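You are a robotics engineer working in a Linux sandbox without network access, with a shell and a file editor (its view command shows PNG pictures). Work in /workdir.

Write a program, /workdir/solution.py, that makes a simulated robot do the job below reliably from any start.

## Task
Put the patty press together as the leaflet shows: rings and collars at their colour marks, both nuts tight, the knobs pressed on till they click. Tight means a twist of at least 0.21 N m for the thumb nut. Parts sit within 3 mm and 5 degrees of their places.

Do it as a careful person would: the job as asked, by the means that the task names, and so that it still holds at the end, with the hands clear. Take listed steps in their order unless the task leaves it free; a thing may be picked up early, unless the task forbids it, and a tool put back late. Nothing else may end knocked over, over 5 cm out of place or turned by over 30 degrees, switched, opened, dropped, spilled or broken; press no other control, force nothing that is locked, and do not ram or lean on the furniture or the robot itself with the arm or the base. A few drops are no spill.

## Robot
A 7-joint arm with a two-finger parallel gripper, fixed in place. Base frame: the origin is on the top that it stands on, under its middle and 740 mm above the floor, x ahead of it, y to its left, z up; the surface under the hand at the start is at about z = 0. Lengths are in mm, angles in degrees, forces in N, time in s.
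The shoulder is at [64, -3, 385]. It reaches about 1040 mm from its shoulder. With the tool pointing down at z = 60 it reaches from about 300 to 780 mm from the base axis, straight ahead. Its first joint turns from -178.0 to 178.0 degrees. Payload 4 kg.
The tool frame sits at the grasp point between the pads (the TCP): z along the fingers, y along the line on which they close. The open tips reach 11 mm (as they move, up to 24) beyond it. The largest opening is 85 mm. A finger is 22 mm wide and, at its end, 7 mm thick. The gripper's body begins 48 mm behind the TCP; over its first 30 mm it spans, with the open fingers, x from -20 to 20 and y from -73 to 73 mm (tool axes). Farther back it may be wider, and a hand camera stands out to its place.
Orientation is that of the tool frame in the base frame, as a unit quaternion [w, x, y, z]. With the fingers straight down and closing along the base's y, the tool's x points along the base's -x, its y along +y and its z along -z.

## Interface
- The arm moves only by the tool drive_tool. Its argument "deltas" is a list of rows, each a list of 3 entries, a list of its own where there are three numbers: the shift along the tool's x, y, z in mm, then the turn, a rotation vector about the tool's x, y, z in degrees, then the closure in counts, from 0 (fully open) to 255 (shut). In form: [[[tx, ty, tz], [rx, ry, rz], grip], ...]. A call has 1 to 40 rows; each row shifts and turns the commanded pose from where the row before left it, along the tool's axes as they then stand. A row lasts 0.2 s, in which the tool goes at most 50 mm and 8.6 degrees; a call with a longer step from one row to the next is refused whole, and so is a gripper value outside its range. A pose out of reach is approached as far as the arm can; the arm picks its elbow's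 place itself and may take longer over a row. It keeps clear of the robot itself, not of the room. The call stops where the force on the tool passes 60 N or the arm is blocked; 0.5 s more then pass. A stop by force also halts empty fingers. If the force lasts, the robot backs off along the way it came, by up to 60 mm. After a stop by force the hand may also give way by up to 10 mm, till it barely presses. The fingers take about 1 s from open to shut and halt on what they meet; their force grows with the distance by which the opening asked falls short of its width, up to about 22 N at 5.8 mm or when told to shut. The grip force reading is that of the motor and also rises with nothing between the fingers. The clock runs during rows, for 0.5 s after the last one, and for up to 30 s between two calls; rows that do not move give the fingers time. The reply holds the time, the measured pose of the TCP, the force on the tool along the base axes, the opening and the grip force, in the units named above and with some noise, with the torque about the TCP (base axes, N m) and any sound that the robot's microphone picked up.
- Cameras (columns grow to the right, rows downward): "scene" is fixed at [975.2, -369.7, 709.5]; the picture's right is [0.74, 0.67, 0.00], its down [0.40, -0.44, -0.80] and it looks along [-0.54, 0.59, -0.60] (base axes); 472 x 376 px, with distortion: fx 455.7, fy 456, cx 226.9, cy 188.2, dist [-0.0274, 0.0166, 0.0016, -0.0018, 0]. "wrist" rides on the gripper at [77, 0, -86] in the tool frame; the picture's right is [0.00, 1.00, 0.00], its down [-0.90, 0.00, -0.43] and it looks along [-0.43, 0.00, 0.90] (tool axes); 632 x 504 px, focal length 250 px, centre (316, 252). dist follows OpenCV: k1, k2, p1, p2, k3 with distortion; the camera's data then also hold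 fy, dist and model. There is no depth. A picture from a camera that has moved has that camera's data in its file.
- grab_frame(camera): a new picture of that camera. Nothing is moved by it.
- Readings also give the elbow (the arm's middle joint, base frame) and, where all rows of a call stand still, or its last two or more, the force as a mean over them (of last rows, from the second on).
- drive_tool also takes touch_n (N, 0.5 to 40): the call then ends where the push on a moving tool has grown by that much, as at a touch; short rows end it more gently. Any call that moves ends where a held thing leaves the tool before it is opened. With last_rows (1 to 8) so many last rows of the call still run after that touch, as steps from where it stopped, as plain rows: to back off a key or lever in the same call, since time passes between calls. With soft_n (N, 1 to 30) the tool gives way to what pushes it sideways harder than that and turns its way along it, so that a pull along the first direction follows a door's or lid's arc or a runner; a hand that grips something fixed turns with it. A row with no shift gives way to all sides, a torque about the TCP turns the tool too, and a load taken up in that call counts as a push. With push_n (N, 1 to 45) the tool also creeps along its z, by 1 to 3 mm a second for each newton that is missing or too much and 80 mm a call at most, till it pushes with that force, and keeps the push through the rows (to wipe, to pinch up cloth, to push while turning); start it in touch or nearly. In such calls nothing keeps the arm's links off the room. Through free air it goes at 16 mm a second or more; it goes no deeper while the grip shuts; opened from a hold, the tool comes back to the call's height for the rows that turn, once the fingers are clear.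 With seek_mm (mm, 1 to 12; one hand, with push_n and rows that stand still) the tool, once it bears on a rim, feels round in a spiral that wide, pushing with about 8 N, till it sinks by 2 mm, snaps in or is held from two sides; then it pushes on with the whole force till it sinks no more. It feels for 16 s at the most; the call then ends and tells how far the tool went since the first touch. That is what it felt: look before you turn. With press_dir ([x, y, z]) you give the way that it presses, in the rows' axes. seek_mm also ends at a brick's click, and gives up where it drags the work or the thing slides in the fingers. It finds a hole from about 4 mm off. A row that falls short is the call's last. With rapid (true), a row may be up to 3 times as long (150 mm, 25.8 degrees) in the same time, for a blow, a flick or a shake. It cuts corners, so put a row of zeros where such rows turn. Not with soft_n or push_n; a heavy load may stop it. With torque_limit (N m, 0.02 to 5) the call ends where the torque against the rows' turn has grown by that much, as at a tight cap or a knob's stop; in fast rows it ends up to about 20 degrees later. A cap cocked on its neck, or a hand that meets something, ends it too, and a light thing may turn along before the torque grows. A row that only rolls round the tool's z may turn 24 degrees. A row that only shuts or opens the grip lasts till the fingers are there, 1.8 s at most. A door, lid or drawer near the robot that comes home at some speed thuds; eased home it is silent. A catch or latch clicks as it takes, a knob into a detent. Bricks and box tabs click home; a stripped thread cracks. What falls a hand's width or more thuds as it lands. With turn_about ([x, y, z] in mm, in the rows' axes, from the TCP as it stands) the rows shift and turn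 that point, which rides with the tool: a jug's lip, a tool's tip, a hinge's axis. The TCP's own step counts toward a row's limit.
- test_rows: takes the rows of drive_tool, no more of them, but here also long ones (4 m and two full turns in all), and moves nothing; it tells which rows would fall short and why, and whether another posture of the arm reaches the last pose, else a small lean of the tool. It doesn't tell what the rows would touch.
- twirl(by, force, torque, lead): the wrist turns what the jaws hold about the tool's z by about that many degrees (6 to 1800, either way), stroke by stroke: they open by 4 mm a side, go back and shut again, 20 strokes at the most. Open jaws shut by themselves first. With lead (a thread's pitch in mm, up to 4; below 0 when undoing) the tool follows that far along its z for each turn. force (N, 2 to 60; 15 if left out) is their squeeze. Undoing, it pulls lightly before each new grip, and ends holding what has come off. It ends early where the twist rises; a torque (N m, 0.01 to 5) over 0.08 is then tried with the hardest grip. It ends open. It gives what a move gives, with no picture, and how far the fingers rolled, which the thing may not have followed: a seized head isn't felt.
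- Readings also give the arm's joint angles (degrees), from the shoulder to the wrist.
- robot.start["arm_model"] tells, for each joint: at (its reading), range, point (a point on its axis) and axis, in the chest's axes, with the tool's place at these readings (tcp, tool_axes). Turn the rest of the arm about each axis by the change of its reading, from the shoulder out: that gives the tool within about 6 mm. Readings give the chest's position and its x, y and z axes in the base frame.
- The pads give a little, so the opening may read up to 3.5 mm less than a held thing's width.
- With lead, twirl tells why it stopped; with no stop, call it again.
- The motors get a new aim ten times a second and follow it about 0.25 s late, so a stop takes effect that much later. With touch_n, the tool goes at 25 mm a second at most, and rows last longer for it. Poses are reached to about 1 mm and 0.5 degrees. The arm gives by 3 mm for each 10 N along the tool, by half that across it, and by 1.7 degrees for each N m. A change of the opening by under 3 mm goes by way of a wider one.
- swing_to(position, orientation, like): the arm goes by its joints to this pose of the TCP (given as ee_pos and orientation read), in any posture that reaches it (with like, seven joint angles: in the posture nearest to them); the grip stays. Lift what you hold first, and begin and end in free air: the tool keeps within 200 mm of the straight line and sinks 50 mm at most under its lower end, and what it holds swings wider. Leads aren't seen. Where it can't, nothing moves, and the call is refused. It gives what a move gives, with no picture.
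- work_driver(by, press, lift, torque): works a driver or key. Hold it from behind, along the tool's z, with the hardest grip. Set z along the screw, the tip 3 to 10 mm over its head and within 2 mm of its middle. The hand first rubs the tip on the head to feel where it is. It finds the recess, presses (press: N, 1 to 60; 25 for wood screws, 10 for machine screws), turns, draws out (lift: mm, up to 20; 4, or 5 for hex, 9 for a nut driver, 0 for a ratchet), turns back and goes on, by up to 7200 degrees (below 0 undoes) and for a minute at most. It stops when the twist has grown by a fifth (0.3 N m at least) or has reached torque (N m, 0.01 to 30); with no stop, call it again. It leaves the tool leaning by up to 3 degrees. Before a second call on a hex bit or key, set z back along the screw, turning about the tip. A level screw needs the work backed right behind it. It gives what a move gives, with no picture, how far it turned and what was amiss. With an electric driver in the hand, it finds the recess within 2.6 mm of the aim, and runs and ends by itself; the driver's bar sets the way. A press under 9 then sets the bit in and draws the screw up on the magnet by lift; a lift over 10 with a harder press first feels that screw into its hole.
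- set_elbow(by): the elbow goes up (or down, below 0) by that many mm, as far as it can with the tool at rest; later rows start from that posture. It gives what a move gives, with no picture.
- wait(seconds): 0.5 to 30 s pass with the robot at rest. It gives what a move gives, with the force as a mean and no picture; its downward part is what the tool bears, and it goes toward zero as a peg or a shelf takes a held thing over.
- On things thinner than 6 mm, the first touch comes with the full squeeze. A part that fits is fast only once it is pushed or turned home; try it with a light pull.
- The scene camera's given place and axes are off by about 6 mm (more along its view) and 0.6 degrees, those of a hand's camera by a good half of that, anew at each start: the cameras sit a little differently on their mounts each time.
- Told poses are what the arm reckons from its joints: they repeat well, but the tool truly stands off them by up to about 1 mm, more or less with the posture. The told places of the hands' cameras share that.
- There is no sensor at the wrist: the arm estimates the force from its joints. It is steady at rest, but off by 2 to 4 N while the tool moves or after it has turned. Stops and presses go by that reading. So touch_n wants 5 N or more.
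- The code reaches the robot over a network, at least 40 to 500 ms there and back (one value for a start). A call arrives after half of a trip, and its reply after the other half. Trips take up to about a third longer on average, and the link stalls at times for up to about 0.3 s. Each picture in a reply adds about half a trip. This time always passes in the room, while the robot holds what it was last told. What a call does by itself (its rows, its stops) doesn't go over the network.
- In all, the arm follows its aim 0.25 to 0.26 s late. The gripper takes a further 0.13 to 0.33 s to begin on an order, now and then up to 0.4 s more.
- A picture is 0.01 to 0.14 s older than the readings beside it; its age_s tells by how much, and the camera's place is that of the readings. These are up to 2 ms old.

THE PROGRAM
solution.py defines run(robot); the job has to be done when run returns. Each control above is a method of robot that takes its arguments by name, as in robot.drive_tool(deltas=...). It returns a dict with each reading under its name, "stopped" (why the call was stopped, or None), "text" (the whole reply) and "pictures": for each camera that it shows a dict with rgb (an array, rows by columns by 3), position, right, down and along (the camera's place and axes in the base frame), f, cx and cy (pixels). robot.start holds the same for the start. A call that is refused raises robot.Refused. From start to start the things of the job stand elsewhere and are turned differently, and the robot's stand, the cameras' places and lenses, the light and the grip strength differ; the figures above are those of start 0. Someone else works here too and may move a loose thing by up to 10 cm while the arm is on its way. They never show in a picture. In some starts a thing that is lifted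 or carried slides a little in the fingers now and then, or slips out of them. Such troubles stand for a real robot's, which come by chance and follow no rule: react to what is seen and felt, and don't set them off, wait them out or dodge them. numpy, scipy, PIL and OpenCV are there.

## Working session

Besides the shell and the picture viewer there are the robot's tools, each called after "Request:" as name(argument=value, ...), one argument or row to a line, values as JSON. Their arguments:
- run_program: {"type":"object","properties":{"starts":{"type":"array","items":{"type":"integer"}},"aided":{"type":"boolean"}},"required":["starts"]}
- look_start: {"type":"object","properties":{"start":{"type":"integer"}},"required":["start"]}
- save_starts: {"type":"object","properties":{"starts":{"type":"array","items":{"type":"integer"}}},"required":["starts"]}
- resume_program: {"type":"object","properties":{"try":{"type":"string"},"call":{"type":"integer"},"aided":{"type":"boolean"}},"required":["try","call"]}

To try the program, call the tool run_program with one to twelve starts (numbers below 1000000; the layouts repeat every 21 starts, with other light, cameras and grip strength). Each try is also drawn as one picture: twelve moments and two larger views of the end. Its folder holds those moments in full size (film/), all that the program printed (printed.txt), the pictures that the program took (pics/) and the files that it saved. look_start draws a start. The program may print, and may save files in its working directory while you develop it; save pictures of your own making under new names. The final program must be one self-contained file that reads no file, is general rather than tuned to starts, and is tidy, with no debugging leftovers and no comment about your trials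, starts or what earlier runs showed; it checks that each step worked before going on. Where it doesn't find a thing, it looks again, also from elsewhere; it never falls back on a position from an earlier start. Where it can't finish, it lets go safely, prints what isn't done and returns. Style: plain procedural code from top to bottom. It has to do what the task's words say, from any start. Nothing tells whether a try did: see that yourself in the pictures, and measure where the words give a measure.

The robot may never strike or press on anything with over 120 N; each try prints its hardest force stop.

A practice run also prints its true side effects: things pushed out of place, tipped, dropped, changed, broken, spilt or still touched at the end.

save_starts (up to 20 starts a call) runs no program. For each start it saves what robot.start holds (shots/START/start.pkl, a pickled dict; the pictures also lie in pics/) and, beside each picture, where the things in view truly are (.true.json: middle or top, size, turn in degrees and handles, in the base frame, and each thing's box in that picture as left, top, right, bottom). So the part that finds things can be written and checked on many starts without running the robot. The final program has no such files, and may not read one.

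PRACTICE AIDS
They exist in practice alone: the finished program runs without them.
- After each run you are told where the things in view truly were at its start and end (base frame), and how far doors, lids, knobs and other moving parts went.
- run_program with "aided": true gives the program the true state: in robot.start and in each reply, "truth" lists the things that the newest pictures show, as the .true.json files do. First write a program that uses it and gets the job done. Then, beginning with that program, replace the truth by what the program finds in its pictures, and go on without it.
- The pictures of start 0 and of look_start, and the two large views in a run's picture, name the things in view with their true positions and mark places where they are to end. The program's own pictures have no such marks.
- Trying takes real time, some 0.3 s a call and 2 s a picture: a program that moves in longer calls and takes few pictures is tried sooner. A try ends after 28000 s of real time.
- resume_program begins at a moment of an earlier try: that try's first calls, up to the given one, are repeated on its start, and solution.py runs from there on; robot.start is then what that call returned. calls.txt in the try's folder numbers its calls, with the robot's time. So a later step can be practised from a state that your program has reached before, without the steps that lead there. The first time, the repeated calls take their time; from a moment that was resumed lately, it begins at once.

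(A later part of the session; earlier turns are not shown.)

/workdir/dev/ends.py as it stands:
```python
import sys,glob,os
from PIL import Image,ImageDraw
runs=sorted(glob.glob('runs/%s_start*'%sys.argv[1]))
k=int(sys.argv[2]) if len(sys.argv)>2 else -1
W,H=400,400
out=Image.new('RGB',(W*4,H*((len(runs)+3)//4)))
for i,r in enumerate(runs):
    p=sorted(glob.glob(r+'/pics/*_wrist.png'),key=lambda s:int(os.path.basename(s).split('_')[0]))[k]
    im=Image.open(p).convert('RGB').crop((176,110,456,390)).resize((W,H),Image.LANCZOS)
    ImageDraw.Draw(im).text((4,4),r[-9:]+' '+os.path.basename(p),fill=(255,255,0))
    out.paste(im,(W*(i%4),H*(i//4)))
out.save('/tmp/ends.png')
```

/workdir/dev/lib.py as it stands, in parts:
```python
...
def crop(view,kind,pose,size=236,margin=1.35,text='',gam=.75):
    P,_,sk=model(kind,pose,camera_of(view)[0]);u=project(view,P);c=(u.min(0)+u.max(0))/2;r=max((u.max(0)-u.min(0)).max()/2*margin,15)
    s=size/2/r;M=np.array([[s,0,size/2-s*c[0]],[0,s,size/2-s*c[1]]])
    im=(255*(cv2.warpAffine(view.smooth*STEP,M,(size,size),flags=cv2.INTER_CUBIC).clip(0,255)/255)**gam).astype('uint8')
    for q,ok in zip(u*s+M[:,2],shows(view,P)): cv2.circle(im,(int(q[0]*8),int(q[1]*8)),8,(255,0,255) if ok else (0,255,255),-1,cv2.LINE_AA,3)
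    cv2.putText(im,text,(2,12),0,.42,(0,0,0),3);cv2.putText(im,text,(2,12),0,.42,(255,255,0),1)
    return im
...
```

View /tmp/ends.png

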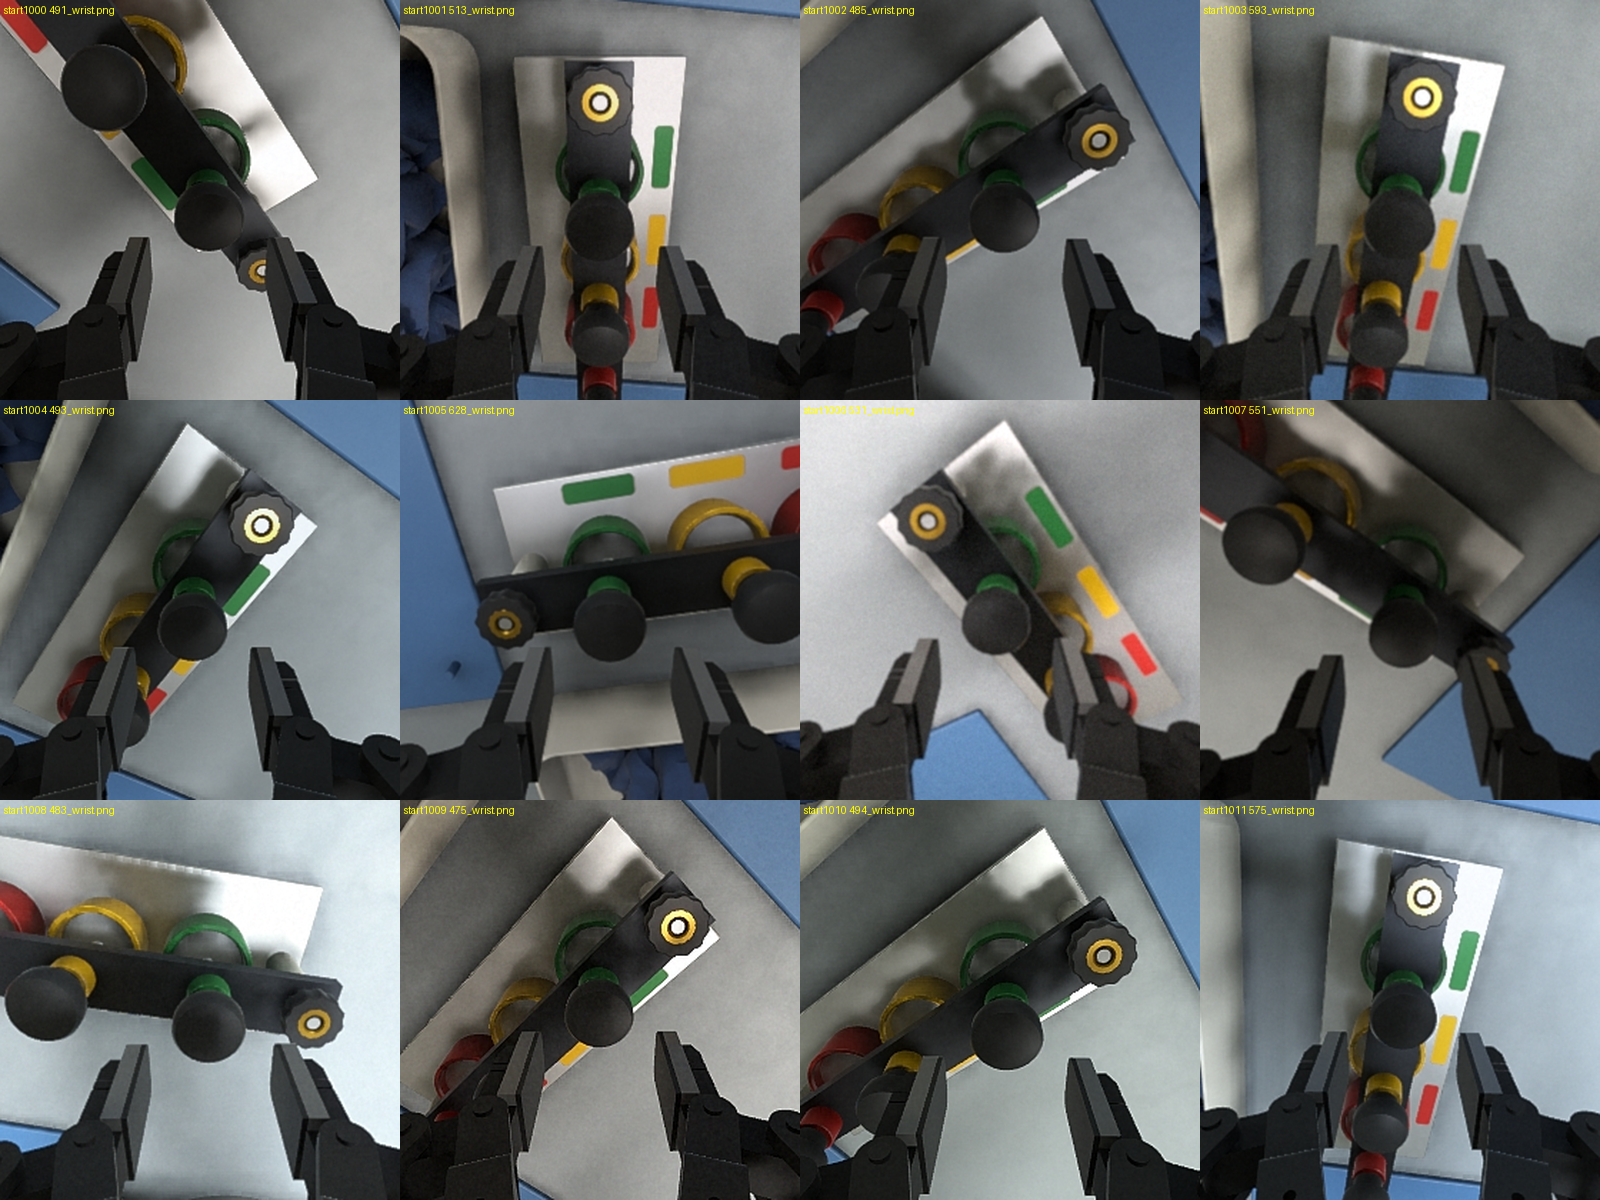

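Request:
run_program(
  starts=[1012,1013,1014,1015,1016,1017,1018,1019,1020],
)

```text
start 1012: the program ran to its end; ended at 892 s after 434 calls; force stops 0; side effects: none; picture: runs/037_start1012/film.png
truly, at the start (base frame, mm): press base middle [331.0, 250.0, 49.0], turned 91.0 degrees; mould disc middle [-25.0, 410.0, 14.0], turned 86.0 degrees; red mould ring middle [108.0, 295.0, 24.0], turned 30.0 degrees; press plunger middle [-221.0, 389.0, 42.0], turned 25.0 degrees; red stem collar middle [520.0, 122.0, 11.0], turned -111.0 degrees; mould disc middle [208.0, 371.0, 6.0], turned -28.0 degrees; yellow stem collar middle [580.0, 144.0, 15.0], turned -75.0 degrees; green mould ring middle [-35.0, 317.0, 24.0], turned 105.0 degrees; press plunger middle [89.0, 403.0, 50.0], turned -17.0 degrees; green stem collar middle [421.0, 208.0, 7.0], turned 127.0 degrees; spacer sleeve middle [597.0, -17.0, 29.0], turned 89.0 degrees; spacer sleeve middle [430.0, 98.0, 29.0], turned 153.0 degrees; press bridge middle [675.0, 275.0, 25.0], turned 90.0 degrees; plunger knob middle [477.0, 228.0, 21.0], turned 92.0 degrees; plunger knob middle [546.0, 240.0, 21.0], turned 0.0 degrees; plunger knob middle [607.0, 240.0, 21.0], turned 0.0 degrees
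truly, at the end (base frame, mm): press base middle [331.0, 250.0, 49.0], turned 91.0 degrees; red mould ring middle [333.0, 182.0, 30.0], turned -9.0 degrees; press plunger middle [330.0, 318.0, 67.0], turned -119.0 degrees; red stem collar middle [332.0, 182.0, 89.0], turned -16.0 degrees; yellow mould ring middle [332.0, 250.0, 30.0], turned -118.0 degrees; press plunger middle [331.0, 251.0, 67.0], turned -29.0 degrees; yellow stem collar middle [331.0, 251.0, 89.0], turned -75.0 degrees; green mould ring middle [330.0, 318.0, 30.0], turned 49.0 degrees; press plunger middle [333.0, 182.0, 67.0], turned -70.0 degrees; green stem collar middle [330.0, 319.0, 89.0], turned 154.0 degrees; spacer sleeve middle [329.0, 370.0, 43.0], turned 142.0 degrees; spacer sleeve middle [334.0, 130.0, 43.0], turned 173.0 degrees; press bridge middle [330.0, 250.0, 77.0], turned 91.0 degrees; plunger knob middle [333.0, 182.0, 111.0], turned 75.0 degrees; plunger knob middle [331.0, 251.0, 111.0], turned -8.0 degrees; plunger knob middle [330.0, 318.0, 111.0], turned -8.0 degrees
The press is put together.

start 1013: the program ran to its end; ended at 907 s after 475 calls; force stops 0; side effects: none; picture: runs/037_start1013/film.png
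truly, at the start (base frame, mm): press base middle [335.0, 355.0, 49.0], turned 0.0 degrees; mould disc middle [50.0, 290.0, 14.0], turned 90.0 degrees; red mould ring middle [135.0, 353.0, 24.0], turned -27.0 degrees; press plunger middle [-68.0, 393.0, 50.0], turned -118.0 degrees; red stem collar middle [593.0, 244.0, 15.0], turned -129.0 degrees; mould disc middle [219.0, 249.0, 6.0], turned -26.0 degrees; yellow mould ring middle [-193.0, 299.0, 16.0], turned 153.0 degrees; press plunger middle [58.0, 464.0, 50.0], turned -157.0 degrees; yellow stem collar middle [633.0, 182.0, 15.0], turned -129.0 degrees; mould disc middle [209.0, 129.0, 6.0], turned -91.0 degrees; green mould ring middle [28.0, 378.0, 24.0], turned 119.0 degrees; press plunger middle [369.0, 147.0, 42.0], turned 178.0 degrees; green stem collar middle [553.0, 236.0, 15.0], turned 88.0 degrees; spacer sleeve middle [327.0, 198.0, 29.0], turned -80.0 degrees; spacer sleeve middle [423.0, 213.0, 29.0], turned -124.0 degrees; press bridge middle [725.0, 325.0, 25.0], turned 90.0 degrees
truly, at the end (base frame, mm): press base middle [335.0, 355.0, 49.0], turned 0.0 degrees; red mould ring middle [267.0, 355.0, 30.0], turned -73.0 degrees; press plunger middle [403.0, 355.0, 67.0], turned 153.0 degrees; red stem collar middle [267.0, 356.0, 89.0], turned -127.0 degrees; yellow mould ring middle [335.0, 355.0, 30.0], turned 0.0 degrees; press plunger middle [336.0, 355.0, 67.0], turned 115.0 degrees; yellow stem collar middle [336.0, 355.0, 89.0], turned -111.0 degrees; green mould ring middle [403.0, 355.0, 30.0], turned 57.0 degrees; press plunger middle [267.0, 355.0, 67.0], turned -109.0 degrees; green stem collar middle [403.0, 356.0, 89.0], turned 115.0 degrees; spacer sleeve middle [215.0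, 354.0, 43.0], turned -78.0 degrees; spacer sleeve middle [456.0, 355.0, 43.0], turned -105.0 degrees; press bridge middle [335.0, 354.0, 77.0], turned -180.0 degrees; plunger knob middle [267.0, 355.0, 111.0], turned 90.0 degrees; plunger knob middle [403.0, 355.0, 111.0], turned -18.0 degrees; plunger knob middle [336.0, 355.0, 111.0], turned 114.0 degrees
The press is put together.

start 1014: the program ran to its end; ended at 1024 s after 506 calls; force stops 0; side effects: none; picture: runs/037_start1014/film.png
truly, at the start (base frame, mm): press base middle [258.0, 281.0, 49.0], turned -92.0 degrees; red mould ring middle [87.0, 296.0, 24.0], turned -115.0 degrees; press plunger middle [-78.0, 417.0, 50.0], turned -131.0 degrees; red stem collar middle [566.0, 251.0, 15.0], turned -178.0 degrees; mould disc middle [94.0, 387.0, 14.0], turned 45.0 degrees; yellow mould ring middle [-102.0, 304.0, 24.0], turned 0.0 degrees; press plunger middle [12.0, 388.0, 50.0], turned 21.0 degrees; yellow stem collar middle [604.0, 236.0, 15.0], turned -69.0 degrees; mould disc middle [-193.0, 260.0, 6.0], turned -70.0 degrees; green mould ring middle [-8.0, 309.0, 24.0], turned 107.0 degrees; press plunger middle [-196.0, 435.0, 42.0], turned 71.0 degrees; green stem collar middle [491.0, 231.0, 15.0], turned 40.0 degrees; spacer sleeve middle [538.0, 407.0, 37.0], turned -151.0 degrees; spacer sleeve middle [420.0, 244.0, 29.0], turned -170.0 degrees; press bridge middle [675.0, 325.0, 25.0], turned 90.0 degrees; plunger knob middle [485.0, 290.0, 21.0], turned 0.0 degrees
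truly, at the end (base frame, mm): press base middle [259.0, 281.0, 49.0], turned -92.0 degrees; red mould ring middle [260.0, 350.0, 30.0], turned -133.0 degrees; press plunger middle [259.0, 282.0, 67.0], turned 95.0 degrees; red stem collar middle [260.0, 350.0, 89.0], turned -135.0 degrees; yellow mould ring middle [259.0, 281.0, 30.0], turned -174.0 degrees; press plunger middle [260.0, 350.0, 67.0], turned -34.0 degrees; yellow stem collar middle [259.0, 282.0, 89.0], turned -70.0 degrees; green mould ring middle [257.0, 214.0, 30.0], turned 94.0 degrees; press plunger middle [257.0, 214.0, 67.0], turned -101.0 degrees; green stem collar middle [257.0, 214.0, 89.0], turned 31.0 degrees; spacer sleeve middle [256.0, 161.0, 43.0], turned 145.0 degrees; spacer sleeve middle [262.0, 401.0, 43.0], turned 8.0 degrees; press bridge middle [259.0, 281.0, 77.0], turned 88.0 degrees; plunger knob middle [260.0, 350.0, 111.0], turned 44.0 degrees; plunger knob middle [259.0, 282.0, 111.0], turned -11.0 degrees; plunger knob middle [257.0, 214.0, 111.0], turned 53.0 degrees
The press is put together.

start 1015: the program ran to its end; ended at 927 s after 452 calls; force stops 0; side effects: none; picture: runs/037_start1015/film.png
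truly, at the start (base frame, mm): press base middle [351.0, 262.0, 49.0], turned 84.0 degrees; mould disc middle [-219.0, 450.0, 6.0], turned -39.0 degrees; red mould ring middle [100.0, 294.0, 24.0], turned 171.0 degrees; press plunger middle [-49.0, 444.0, 50.0], turned -43.0 degrees; red stem collar middle [552.0, 167.0, 7.0], turned 134.0 degrees; mould disc middle [185.0, 235.0, 6.0], turned -136.0 degrees; yellow mould ring middle [-165.0, 330.0, 21.0], turned 106.0 degrees; press plunger middle [73.0, 388.0, 50.0], turned -31.0 degrees; yellow stem collar middle [632.0, 195.0, 15.0], turned -16.0 degrees; mould disc middle [169.0, 386.0, 6.0], turned -103.0 degrees; green mould ring middle [-30.0, 329.0, 24.0], turned 179.0 degrees; press plunger middle [185.0, 95.0, 42.0], turned 171.0 degrees; green stem collar middle [485.0, 220.0, 15.0], turned 0.0 degrees; spacer sleeve middle [567.0, 570.0, 29.0], turned 19.0 degrees; spacer sleeve middle [763.0, 374.0, 29.0], turned 41.0 degrees; press bridge middle [675.0, 325.0, 25.0], turned 90.0 degrees
truly, at the end (base frame, mm): press base middle [351.0, 262.0, 49.0], turned 84.0 degrees; red mould ring middle [344.0, 195.0, 30.0], turned 66.0 degrees; press plunger middle [351.0, 263.0, 67.0], turned -92.0 degrees; red stem collar middle [344.0, 194.0, 89.0], turned 174.0 degrees; yellow mould ring middle [352.0, 262.0, 30.0], turned 15.0 degrees; press plunger middle [344.0, 194.0, 67.0], turned -64.0 degrees; yellow stem collar middle [351.0, 262.0, 89.0], turned -22.0 degrees; green mould ring middle [359.0, 329.0, 30.0], turned 64.0 degrees; press plunger middle [358.0, 329.0, 67.0], turned 129.0 degrees; green stem collar middle [358.0, 329.0, 89.0], turned 11.0 degrees; spacer sleeve middle [339.0,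 143.0, 43.0], turned -175.0 degrees; spacer sleeve middle [364.0, 382.0, 43.0], turned -59.0 degrees; press bridge middle [351.0, 263.0, 77.0], turned 84.0 degrees; plunger knob middle [358.0, 329.0, 111.0], turned 2.0 degrees; plunger knob middle [344.0, 194.0, 111.0], turned -33.0 degrees; plunger knob middle [351.0, 263.0, 111.0], turned -19.0 degrees
The press is put together.

start 1016: the program ran to its end; ended at 966 s after 459 calls; force stops 0; side effects: none; picture: runs/037_start1016/film.png
truly, at the start (base frame, mm): press base middle [341.0, 367.0, 49.0], turned 7.0 degrees; red mould ring middle [90.0, 305.0, 24.0], turned -178.0 degrees; press plunger middle [-87.0, 451.0, 50.0], turned 8.0 degrees; red stem collar middle [555.0, 242.0, 15.0], turned -98.0 degrees; mould disc middle [310.0, 91.0, 6.0], turned 63.0 degrees; yellow mould ring middle [-63.0, 339.0, 24.0], turned -162.0 degrees; press plunger middle [37.0, 450.0, 50.0], turned 146.0 degrees; yellow stem collar middle [630.0, 225.0, 15.0], turned 15.0 degrees; mould disc middle [294.0, 223.0, 6.0], turned 134.0 degrees; green mould ring middle [12.0, 317.0, 24.0], turned -4.0 degrees; press plunger middle [118.0, 408.0, 50.0], turned -80.0 degrees; green stem collar middle [477.0, 263.0, 7.0], turned -21.0 degrees; spacer sleeve middle [419.0, 126.0, 29.0], turned 19.0 degrees; spacer sleeve middle [464.0, 171.0, 29.0], turned 100.0 degrees; press bridge middle [725.0, 325.0, 25.0], turned 90.0 degrees; plunger knob middle [535.0, 290.0, 21.0], turned 0.0 degrees
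truly, at the end (base frame, mm): press base middle [341.0, 367.0, 49.0], turned 7.0 degrees; red mould ring middle [274.0, 359.0, 30.0], turned 86.0 degrees; press plunger middle [409.0, 376.0, 67.0], turned -91.0 degrees; red stem collar middle [273.0, 359.0, 89.0], turned -37.0 degrees; yellow mould ring middle [341.0, 367.0, 30.0], turned 107.0 degrees; press plunger middle [341.0, 368.0, 67.0], turned 125.0 degrees; yellow stem collar middle [341.0, 367.0, 89.0], turned 13.0 degrees; green mould ring middle [408.0, 377.0, 30.0], turned -48.0 degrees; press plunger middle [274.0, 358.0, 67.0], turned -126.0 degrees; green stem collar middle [408.0, 377.0, 89.0], turned 19.0 degrees; spacer sleeve middle [460.0, 382.0, 43.0], turned 93.0 degrees; spacer sleeve middle [221.0, 352.0, 43.0], turned 148.0 degrees; press bridge middle [340.0, 366.0, 77.0], turned -173.0 degrees; plunger knob middle [341.0, 368.0, 111.0], turned 40.0 degrees; plunger knob middle [274.0, 358.0, 111.0], turned 15.0 degrees; plunger knob middle [409.0, 376.0, 111.0], turned 6.0 degrees
The press is put together.

start 1017: the program ran to its end; ended at 858 s after 457 calls; force stops 0; side effects: none; picture: runs/037_start1017/film.png
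truly, at the start (base frame, mm): press base middle [496.0, 18.0, 49.0], turned -40.0 degrees; red mould ring middle [332.0, 158.0, 24.0], turned 40.0 degrees; press plunger middle [153.0, 362.0, 42.0], turned -27.0 degrees; red stem collar middle [563.0, -262.0, 15.0], turned 52.0 degrees; mould disc middle [330.0, -82.0, 6.0], turned 178.0 degrees; yellow mould ring middle [260.0, 253.0, 24.0], turned -158.0 degrees; press plunger middle [287.0, -7.0, 42.0], turned -131.0 degrees; yellow stem collar middle [604.0, -283.0, 15.0], turned -60.0 degrees; mould disc middle [449.0, -133.0, 6.0], turned 179.0 degrees; green mould ring middle [339.0, 307.0, 24.0], turned -147.0 degrees; press plunger middle [409.0, 233.0, 50.0], turned -56.0 degrees; green stem collar middle [499.0, -174.0, 7.0], turned -75.0 degrees; spacer sleeve middle [768.0, -361.0, 10.0], turned 40.0 degrees; spacer sleeve middle [711.0, -216.0, 37.0], turned -57.0 degrees; press bridge middle [742.0, -283.0, 25.0], turned 45.0 degrees; plunger knob middle [583.0, -173.0, 21.0], turned -45.0 degrees
truly, at the end (base frame, mm): press base middle [496.0, 18.0, 49.0], turned -40.0 degrees; red mould ring middle [445.0, 61.0, 30.0], turned 39.0 degrees; press plunger middle [549.0, -25.0, 67.0], turned -122.0 degrees; red stem collar middle [445.0, 61.0, 89.0], turned 102.0 degrees; yellow mould ring middle [497.0, 18.0, 30.0], turned 158.0 degrees; press plunger middle [496.0, 18.0, 67.0], turned -90.0 degrees; yellow stem collar middle [497.0, 18.0, 89.0], turned 27.0 degrees; green mould ring middle [549.0, -26.0, 30.0], turned 116.0 degrees; press plunger middle [445.0, 62.0, 67.0], turned -89.0 degrees; green stem collar middle [549.0, -25.0, 89.0], turned -52.0 degrees; spacer sleeve middle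 [589.0, -58.0, 43.0], turned 96.0 degrees; spacer sleeve middle [404.0, 95.0, 43.0], turned 2.0 degrees; press bridge middle [497.0, 18.0, 77.0], turned 140.0 degrees; plunger knob middle [445.0, 62.0, 111.0], turned -4.0 degrees; plunger knob middle [496.0, 18.0, 111.0], turned -33.0 degrees; plunger knob middle [549.0, -25.0, 111.0], turned -31.0 degrees
The press is put together.

start 1018: the program ran to its end; ended at 826 s after 432 calls; force stops 0; side effects: none; picture: runs/037_start1018/film.png
truly, at the start (base frame, mm): press base middle [346.0, 372.0, 49.0], turned -5.0 degrees; mould disc middle [-175.0, 310.0, 6.0], turned 81.0 degrees; red mould ring middle [122.0, 320.0, 24.0], turned 0.0 degrees; press plunger middle [-75.0, 455.0, 50.0], turned 59.0 degrees; red stem collar middle [577.0, 207.0, 15.0], turned -114.0 degrees; mould disc middle [239.0, 230.0, 6.0], turned -107.0 degrees; yellow mould ring middle [-92.0, 298.0, 24.0], turned -114.0 degrees; press plunger middle [21.0, 447.0, 50.0], turned 15.0 degrees; yellow stem collar middle [651.0, 220.0, 15.0], turned 0.0 degrees; mould disc middle [347.0, 189.0, 6.0], turned 78.0 degrees; green mould ring middle [10.0, 299.0, 24.0], turned 172.0 degrees; press plunger middle [122.0, 420.0, 50.0], turned 0.0 degrees; green stem collar middle [507.0, 244.0, 15.0], turned 12.0 degrees; spacer sleeve middle [546.0, 122.0, 29.0], turned 82.0 degrees; spacer sleeve middle [369.0, 270.0, 29.0], turned -20.0 degrees; press bridge middle [725.0, 325.0, 25.0], turned 90.0 degrees
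truly, at the end (base frame, mm): press base middle [346.0, 372.0, 49.0], turned -5.0 degrees; red mould ring middle [278.0, 378.0, 30.0], turned -44.0 degrees; press plunger middle [414.0, 366.0, 67.0], turned -27.0 degrees; red stem collar middle [279.0, 379.0, 89.0], turned -38.0 degrees; yellow mould ring middle [346.0, 372.0, 30.0], turned 161.0 degrees; press plunger middle [346.0, 372.0, 67.0], turned -52.0 degrees; yellow stem collar middle [346.0, 372.0, 89.0], turned 66.0 degrees; green mould ring middle [415.0, 366.0, 30.0], turned 95.0 degrees; press plunger middle [278.0, 379.0, 67.0], turned -28.0 degrees; green stem collar middle [414.0, 366.0, 89.0], turned -11.0 degrees; spacer sleeve middle [465.0, 361.0, 43.0], turned 149.0 degrees; spacer sleeve middle [226.0, 383.0, 43.0], turned 0.0 degrees; press bridge middle [346.0, 372.0, 77.0], turned -5.0 degrees; plunger knob middle [278.0, 379.0, 111.0], turned 39.0 degrees; plunger knob middle [414.0, 366.0, 111.0], turned 22.0 degrees; plunger knob middle [346.0, 372.0, 111.0], turned -95.0 degrees
The press is put together.

start 1019: the program ran to its end; ended at 1043 s after 521 calls; force stops 0; side effects: none; picture: runs/037_start1019/film.png
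truly, at the start (base frame, mm): press base middle [339.0, 369.0, 49.0], turned -5.0 degrees; mould disc middle [196.0, 87.0, 6.0], turned -4.0 degrees; red mould ring middle [139.0, 274.0, 24.0], turned -166.0 degrees; press plunger middle [-119.0, 389.0, 46.0], turned -171.0 degrees; red stem collar middle [586.0, 161.0, 11.0], turned 175.0 degrees; mould disc middle [235.0, 217.0, 6.0], turned -36.0 degrees; yellow mould ring middle [-58.0, 257.0, 24.0], turned 179.0 degrees; press plunger middle [-177.0, 294.0, 42.0], turned 158.0 degrees; yellow stem collar middle [662.0, 186.0, 15.0], turned -113.0 degrees; mould disc middle [399.0, 136.0, 6.0], turned 103.0 degrees; green mould ring middle [30.0, 320.0, 24.0], turned 110.0 degrees; press plunger middle [338.0, 212.0, 42.0], turned -88.0 degrees; green stem collar middle [543.0, 186.0, 15.0], turned 90.0 degrees; spacer sleeve middle [391.0, 224.0, 29.0], turned -95.0 degrees; spacer sleeve middle [533.0, 531.0, 29.0], turned 3.0 degrees; press bridge middle [725.0, 325.0, 25.0], turned 90.0 degrees
truly, at the end (base frame, mm): press base middle [339.0, 370.0, 49.0], turned -5.0 degrees; red mould ring middle [271.0, 375.0, 30.0], turned 155.0 degrees; press plunger middle [408.0, 365.0, 67.0], turned 85.0 degrees; red stem collar middle [271.0, 376.0, 89.0], turned -102.0 degrees; yellow mould ring middle [340.0, 370.0, 30.0], turned 118.0 degrees; press plunger middle [340.0, 370.0, 67.0], turned 54.0 degrees; yellow stem collar middle [339.0, 370.0, 89.0], turned -52.0 degrees; green mould ring middle [408.0, 365.0, 30.0], turned 45.0 degrees; press plunger middle [271.0, 376.0, 67.0], turned -82.0 degrees; green stem collar middle [407.0, 365.0, 89.0], turned 145.0 degrees; spacer sleeve middle [219.0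, 380.0, 43.0], turned -75.0 degrees; spacer sleeve middle [459.0, 360.0, 43.0], turned -21.0 degrees; press bridge middle [339.0, 370.0, 77.0], turned 176.0 degrees; plunger knob middle [271.0, 376.0, 111.0], turned -65.0 degrees; plunger knob middle [408.0, 365.0, 111.0], turned 4.0 degrees; plunger knob middle [340.0, 370.0, 111.0], turned -13.0 degrees
The press is put together.

start 1020: the program ran to its end; ended at 1163 s after 601 calls; force stops 0; side effects: none; picture: runs/037_start1020/film.png
truly, at the start (base frame, mm): press base middle [105.0, 320.0, 49.0], turned 139.0 degrees; red mould ring middle [-70.0, 439.0, 16.0], turned 12.0 degrees; red stem collar middle [282.0, 525.0, 11.0], turned -164.0 degrees; mould disc middle [-107.0, 295.0, 14.0], turned 163.0 degrees; yellow mould ring middle [-329.0, 211.0, 24.0], turned 87.0 degrees; press plunger middle [-321.0, 327.0, 50.0], turned -171.0 degrees; yellow stem collar middle [286.0, 617.0, 15.0], turned 29.0 degrees; green mould ring middle [-184.0, 249.0, 24.0], turned -25.0 degrees; press plunger middle [-33.0, 524.0, 42.0], turned 61.0 degrees; green stem collar middle [232.0, 479.0, 11.0], turned 140.0 degrees; spacer sleeve middle [47.0, 539.0, 29.0], turned 53.0 degrees; spacer sleeve middle [367.0, 534.0, 29.0], turned 80.0 degrees; press bridge middle [283.0, 742.0, 25.0], turned 135.0 degrees; plunger knob middle [180.0, 536.0, 21.0], turned -25.0 degrees; plunger knob middle [217.0, 626.0, 21.0], turned 45.0 degrees; plunger knob middle [214.0, 701.0, 21.0], turned 22.0 degrees
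truly, at the end (base frame, mm): press base middle [105.0, 320.0, 49.0], turned 139.0 degrees; red mould ring middle [157.0, 275.0, 30.0], turned 107.0 degrees; press plunger middle [53.0, 365.0, 67.0], turned 128.0 degrees; red stem collar middle [157.0, 275.0, 89.0], turned -118.0 degrees; yellow mould ring middle [104.0, 320.0, 30.0], turned 21.0 degrees; press plunger middle [104.0, 319.0, 67.0], turned 164.0 degrees; yellow stem collar middle [103.0, 319.0, 89.0], turned -17.0 degrees; green mould ring middle [54.0, 365.0, 30.0], turned -159.0 degrees; press plunger middle [157.0, 274.0, 67.0], turned -25.0 degrees; green stem collar middle [53.0, 365.0, 89.0], turned 38.0 degrees; spacer sleeve middle [195.0, 242.0, 43.0], turned -26.0 degrees; spacer sleeve middle [15.0, 399.0, 43.0], turned 164.0 degrees; press bridge middle [105.0, 319.0, 77.0], turned -41.0 degrees; plunger knob middle [53.0, 365.0, 111.0], turned -89.0 degrees; plunger knob middle [157.0, 274.0, 111.0], turned 59.0 degrees; plunger knob middle [104.0, 319.0, 111.0], turned 152.0 degrees
The press is put together.
```

```bash
cd /workdir && cat runs/037_start1020/pics/$(ls runs/037_start1020/pics | grep json | tail -1) | head -c 900; echo; grep -n "^def " src/6*.py src/7*.py src/8*.py | cut -c1-120; sed -n '/^def put_in/,/^def [a-z_]*(/p' src/*.py; sed -n '/^def tighten/,/^def [a-z_]*(/p' src/*.py;  sed -n '/^def press_home/,/^def [a-z_]*(/p' src/*.py
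```

```text
{"position": [-23.4, 373.8, 254.0], "right": [0.094, 0.9956, 0.0004], "down": [0.8989, -0.085, 0.4297], "along": [0.4278, -0.04, -0.9029], "f": 249.6, "cx": 316.0, "cy": 252.0, "age_s": 0.027}
src/6_parts.py:9:def unhidden(view, near=None, without=None):
src/6_parts.py:17:def without_marks(view):
src/6_parts.py:27:def convex_pieces(kind):
src/6_parts.py:37:def best_views(views, place, most=5):
src/6_parts.py:51:def resting(kind, axes, middle, level):
src/6_parts.py:58:def attitudes(kind, leaning):
src/6_parts.py:69:def spots_below(view, level):
src/6_parts.py:77:def likely_spots(view, kind, colour):
src/6_parts.py:95:def guess_bridge(view, half_width):
src/6_parts.py:109:def furniture_in(view):
src/6_parts.py:117:def guess_at(view, kind, colour, spot, turns, level):
src/6_parts.py:132:def span_of(kind, pose):
src/6_parts.py:138:def is_upright(pose):
src/6_parts.py:142:def flipped(kind, pose):
src/6_parts.py:146:def settle(views, kind, colour, guess):
src/6_parts.py:165:def over_base(points):
src/6_parts.py:170:def levels_at(place):
src/6_parts.py:180:def standing_of(kind, score, pose):
src/6_parts.py:189:def pin_down(views, kind, colour, guess):
src/6_parts.py:217:def missing():
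src/6_parts.py:223:def right_way_up(views, kind, pose):
src/6_parts.py:239:def lacks_grooves(views, pose):
src/6_parts.py:251:def recognise(views, kind, colour, guess):
src/6_parts.py:266:def is_new(kind, score, pose):
src/6_parts.py:272:def share_shown(view, kind, pose):
src/6_parts.py:276:def is_ambiguous(views, kind, pose):
src/6_parts.py:286:def doubt_about(views, kind, score, pose):
src/6_parts.py:295:def identify(views, kind, colour, guess):
src/6_parts.py:310:def pick_out(views, fresh, depth):
src/6_parts.py:333:def pick_out_perched(views, kind, colour):
src/6_parts.py:349:def forget(part):
src/6_parts.py:354:def recalibrate(views):
src/6_parts.py:363:def showing(view, part, pose):
src/6_parts.py:370:def forget_the_moved(view):
src/6_parts.py:380:def search(wanted, views, near=None, patience=16):
src/7_planning.py:17:def grips(kind):
src/7_planning.py:44:def spun(kind, pose):
src/7_planning.py:51:def way_out(place, axes):
src/7_planning.py:58:def meets_head(axes, grip):
src/7_planning.py:66:def reaching(maps, kind, poses, grip):
src/7_planning.py:96:def way_cost(start, goal):
src/7_planning.py:100:def best_move(parts, targets, most_lean=180, bound=OUT_OF_THE_QUESTION):
src/7_planning.py:124:def best_put(targets):
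src/7_planning.py:132:def free_spots(kind, tilt):
src/8_handling.py:9:def sight_again(part):
src/8_handling.py:32:def holding():
src/8_handling.py:36:def held_pose():
src/8_handling.py:40:def measure_held(view, guess, freedom):
src/8_handling.py:46:def slide_odds(slides, up):
src/8_handling.py:51:def follow_held(view):
src/8_handling.py:78:def note_bump(part):
src/8_handling.py:87:def pick_up(move):
src/8_handling.py:122:def let_go():
src/8_handling.py:127:def tool_for(pose):
src/8_handling.py:132:def is_over(pose):
src/8_handling.py:138:def set_down(targets):
src/8_handling.py:158:def put_aside():
src/8_handling.py:168:def find_again(part, place):
src/8_handling.py:184:def follow_base(view):
src/8_handling.py:198:def find_base_again():
src/8_handling.py:210:def fitted_at(kind, x):
src/8_handling.py:214:def seat_of(kind, x):
src/8_handling.py:220:def seats(kind, x):
src/8_handling.py:224:def carry_over(x):
src/8_handling.py:241:def lower_until_touch(level):
src/8_handling.py:247:def insert(x):
src/8_handling.py:275:def press(force, **options):
src/8_handling.py:282:def find_fitted(view, part):
src/8_handling.py:290:def check_fitted(part):
src/8_handling.py:299:def sits(part, expected):
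src/8_handling.py:310:def undisturbed():
src/8_handling.py:326:def loose_parts(kind, colour):
src/8_handling.py:330:def next_move(parts, targets):
src/8_handling.py:344:def make_room(part):
src/8_handling.py:351:def squeeze_in(part, targets):
src/8_handling.py:365:def put_in(kind, colour, x):
src/8_handling.py:408:def roll(angle, advance, opening):
src/8_handling.py:417:def come_over(part, grip, wrist_angle):
src/8_handling.py:427:def screw_down(nut, goal):
src/8_handling.py:449:def tighten(nut):
src/8_handling.py:462:def press_home(knob):
def put_in(kind, colour, x):
    """Fetches a part, puts it at its place and makes sure that it sits there. One that lies on the base goes first.
    Returns the part, or None where an earlier step has to be done again first."""
    move, state.tried, state.bumps = True, [], []
    for _ in range(20):
        if not loose_parts(kind, colour):
            search([(kind, colour)], look_twice())
        parts = loose_parts(kind, colour)
        parts = [part for part in parts if over_base(to_world(part.pose, surface(kind)))] or parts
        if not parts:
            raise RuntimeError(f"no {colour} {kind} was found")
        targets = seats(kind, x)
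        move = next_move(parts, targets) or not move and (squeeze_in(parts[0], targets) or make_room(parts[0]))
        if not move:
            state.bumps = []
            travel(best_lookout([parts[0].pose[0]], 25, [state.tool]))
            forget(parts[0])
            find_again(parts[0], parts[0].pose[0])
            continue
        home = pick_up(move) and move.targets is targets and insert(x)
        if home:
            let_go()
        elif holding() and move.targets is not targets:
            set_down(move.targets)
        put_aside()
        place = state.tool[0]
        if home or over_base(place) and (kind, colour) in missing():
            part = SimpleNamespace(kind=kind, colour=colour, pose=seat_of(kind, x))
            state.fitted.append(part)
            if sits(part, home):
                return part
            forget(part)
        find_again(move.part, place)
        if not undisturbed():
            return None
    raise RuntimeError(f"the {colour} {kind} could not be put at its place")


# ---------------------------------------------------------------- nuts and knobs

PITCH, NUT_HOME = 1.25, 82


def roll(angle, advance, opening):
def tighten(nut):
    """Screws a nut down until it is tight. One that is no longer on its post is forgotten."""
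    for _ in range(5):
        goal = come_over(nut, grips("nut")[0], -20)
        tight = goal and screw_down(nut, goal)
        if not sits(nut, True):
            forget(nut)
            return
        if tight:
            return
    raise RuntimeError("a nut could not be tightened")


def press_home(knob):
def press_home(knob):
    """Presses on a knob with the shut fingers, unless it has clicked already."""
    on_top = SimpleNamespace(width=0, pose=(UP * (height_of("knob") + tip_depth(0) + 12), pointing_down(0)))
    for force in (25, 35, 45):
        goal = "snap" not in state.heard and come_over(knob, on_top, state.joints[6])
        if goal:
            set_opening(0)
            drive(goal, 20)
            drive(raised(goal, -16), 2.2, touch_n=TOUCH)
            press(force)
            rise()
            set_opening(50)
    if "snap" not in state.heard:
        raise RuntimeError("a knob has not clicked")


# ---------------------------------------------------------------- the job

def begin(robot):
```

```bash
cd /workdir && cat > dev/sheet.py <<'E'
import sys,glob,os
from PIL import Image,ImageDraw
r=glob.glob('runs/*_start%s'%sys.argv[1])[-1]
num=lambda s:int(os.path.basename(s).split('_')[0])
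ps=[p for p in sorted(glob.glob(r+'/pics/*_wrist.png'),key=num) if num(p)>=int(sys.argv[2])]
S=104;C=16
out=Image.new('RGB',(S*C,S*((len(ps)+C-1)//C)))
for i,p in enumerate(ps):
    im=Image.open(p).convert('RGB').crop((206,180,426,400)).resize((S,S),Image.LANCZOS)
    ImageDraw.Draw(im).text((2,2),str(num(p)),fill=(255,0,255))
    out.paste(im,(S*(i%C),S*(i//C)))
out.save('/tmp/sheet_%s.png'%sys.argv[1])
E
for s in 1011 1012 1013 1014 1015 1016 1017 1018 1019 1020; do python dev/sheet.py $s 20; done; python dev/ends.py 037; ls /tmp/sheet_10*
```

```text
/tmp/sheet_1011.png
/tmp/sheet_1012.png
/tmp/sheet_1013.png
/tmp/sheet_1014.png
/tmp/sheet_1015.png
/tmp/sheet_1016.png
/tmp/sheet_1017.png
/tmp/sheet_1018.png
/tmp/sheet_1019.png
/tmp/sheet_1020.png
```

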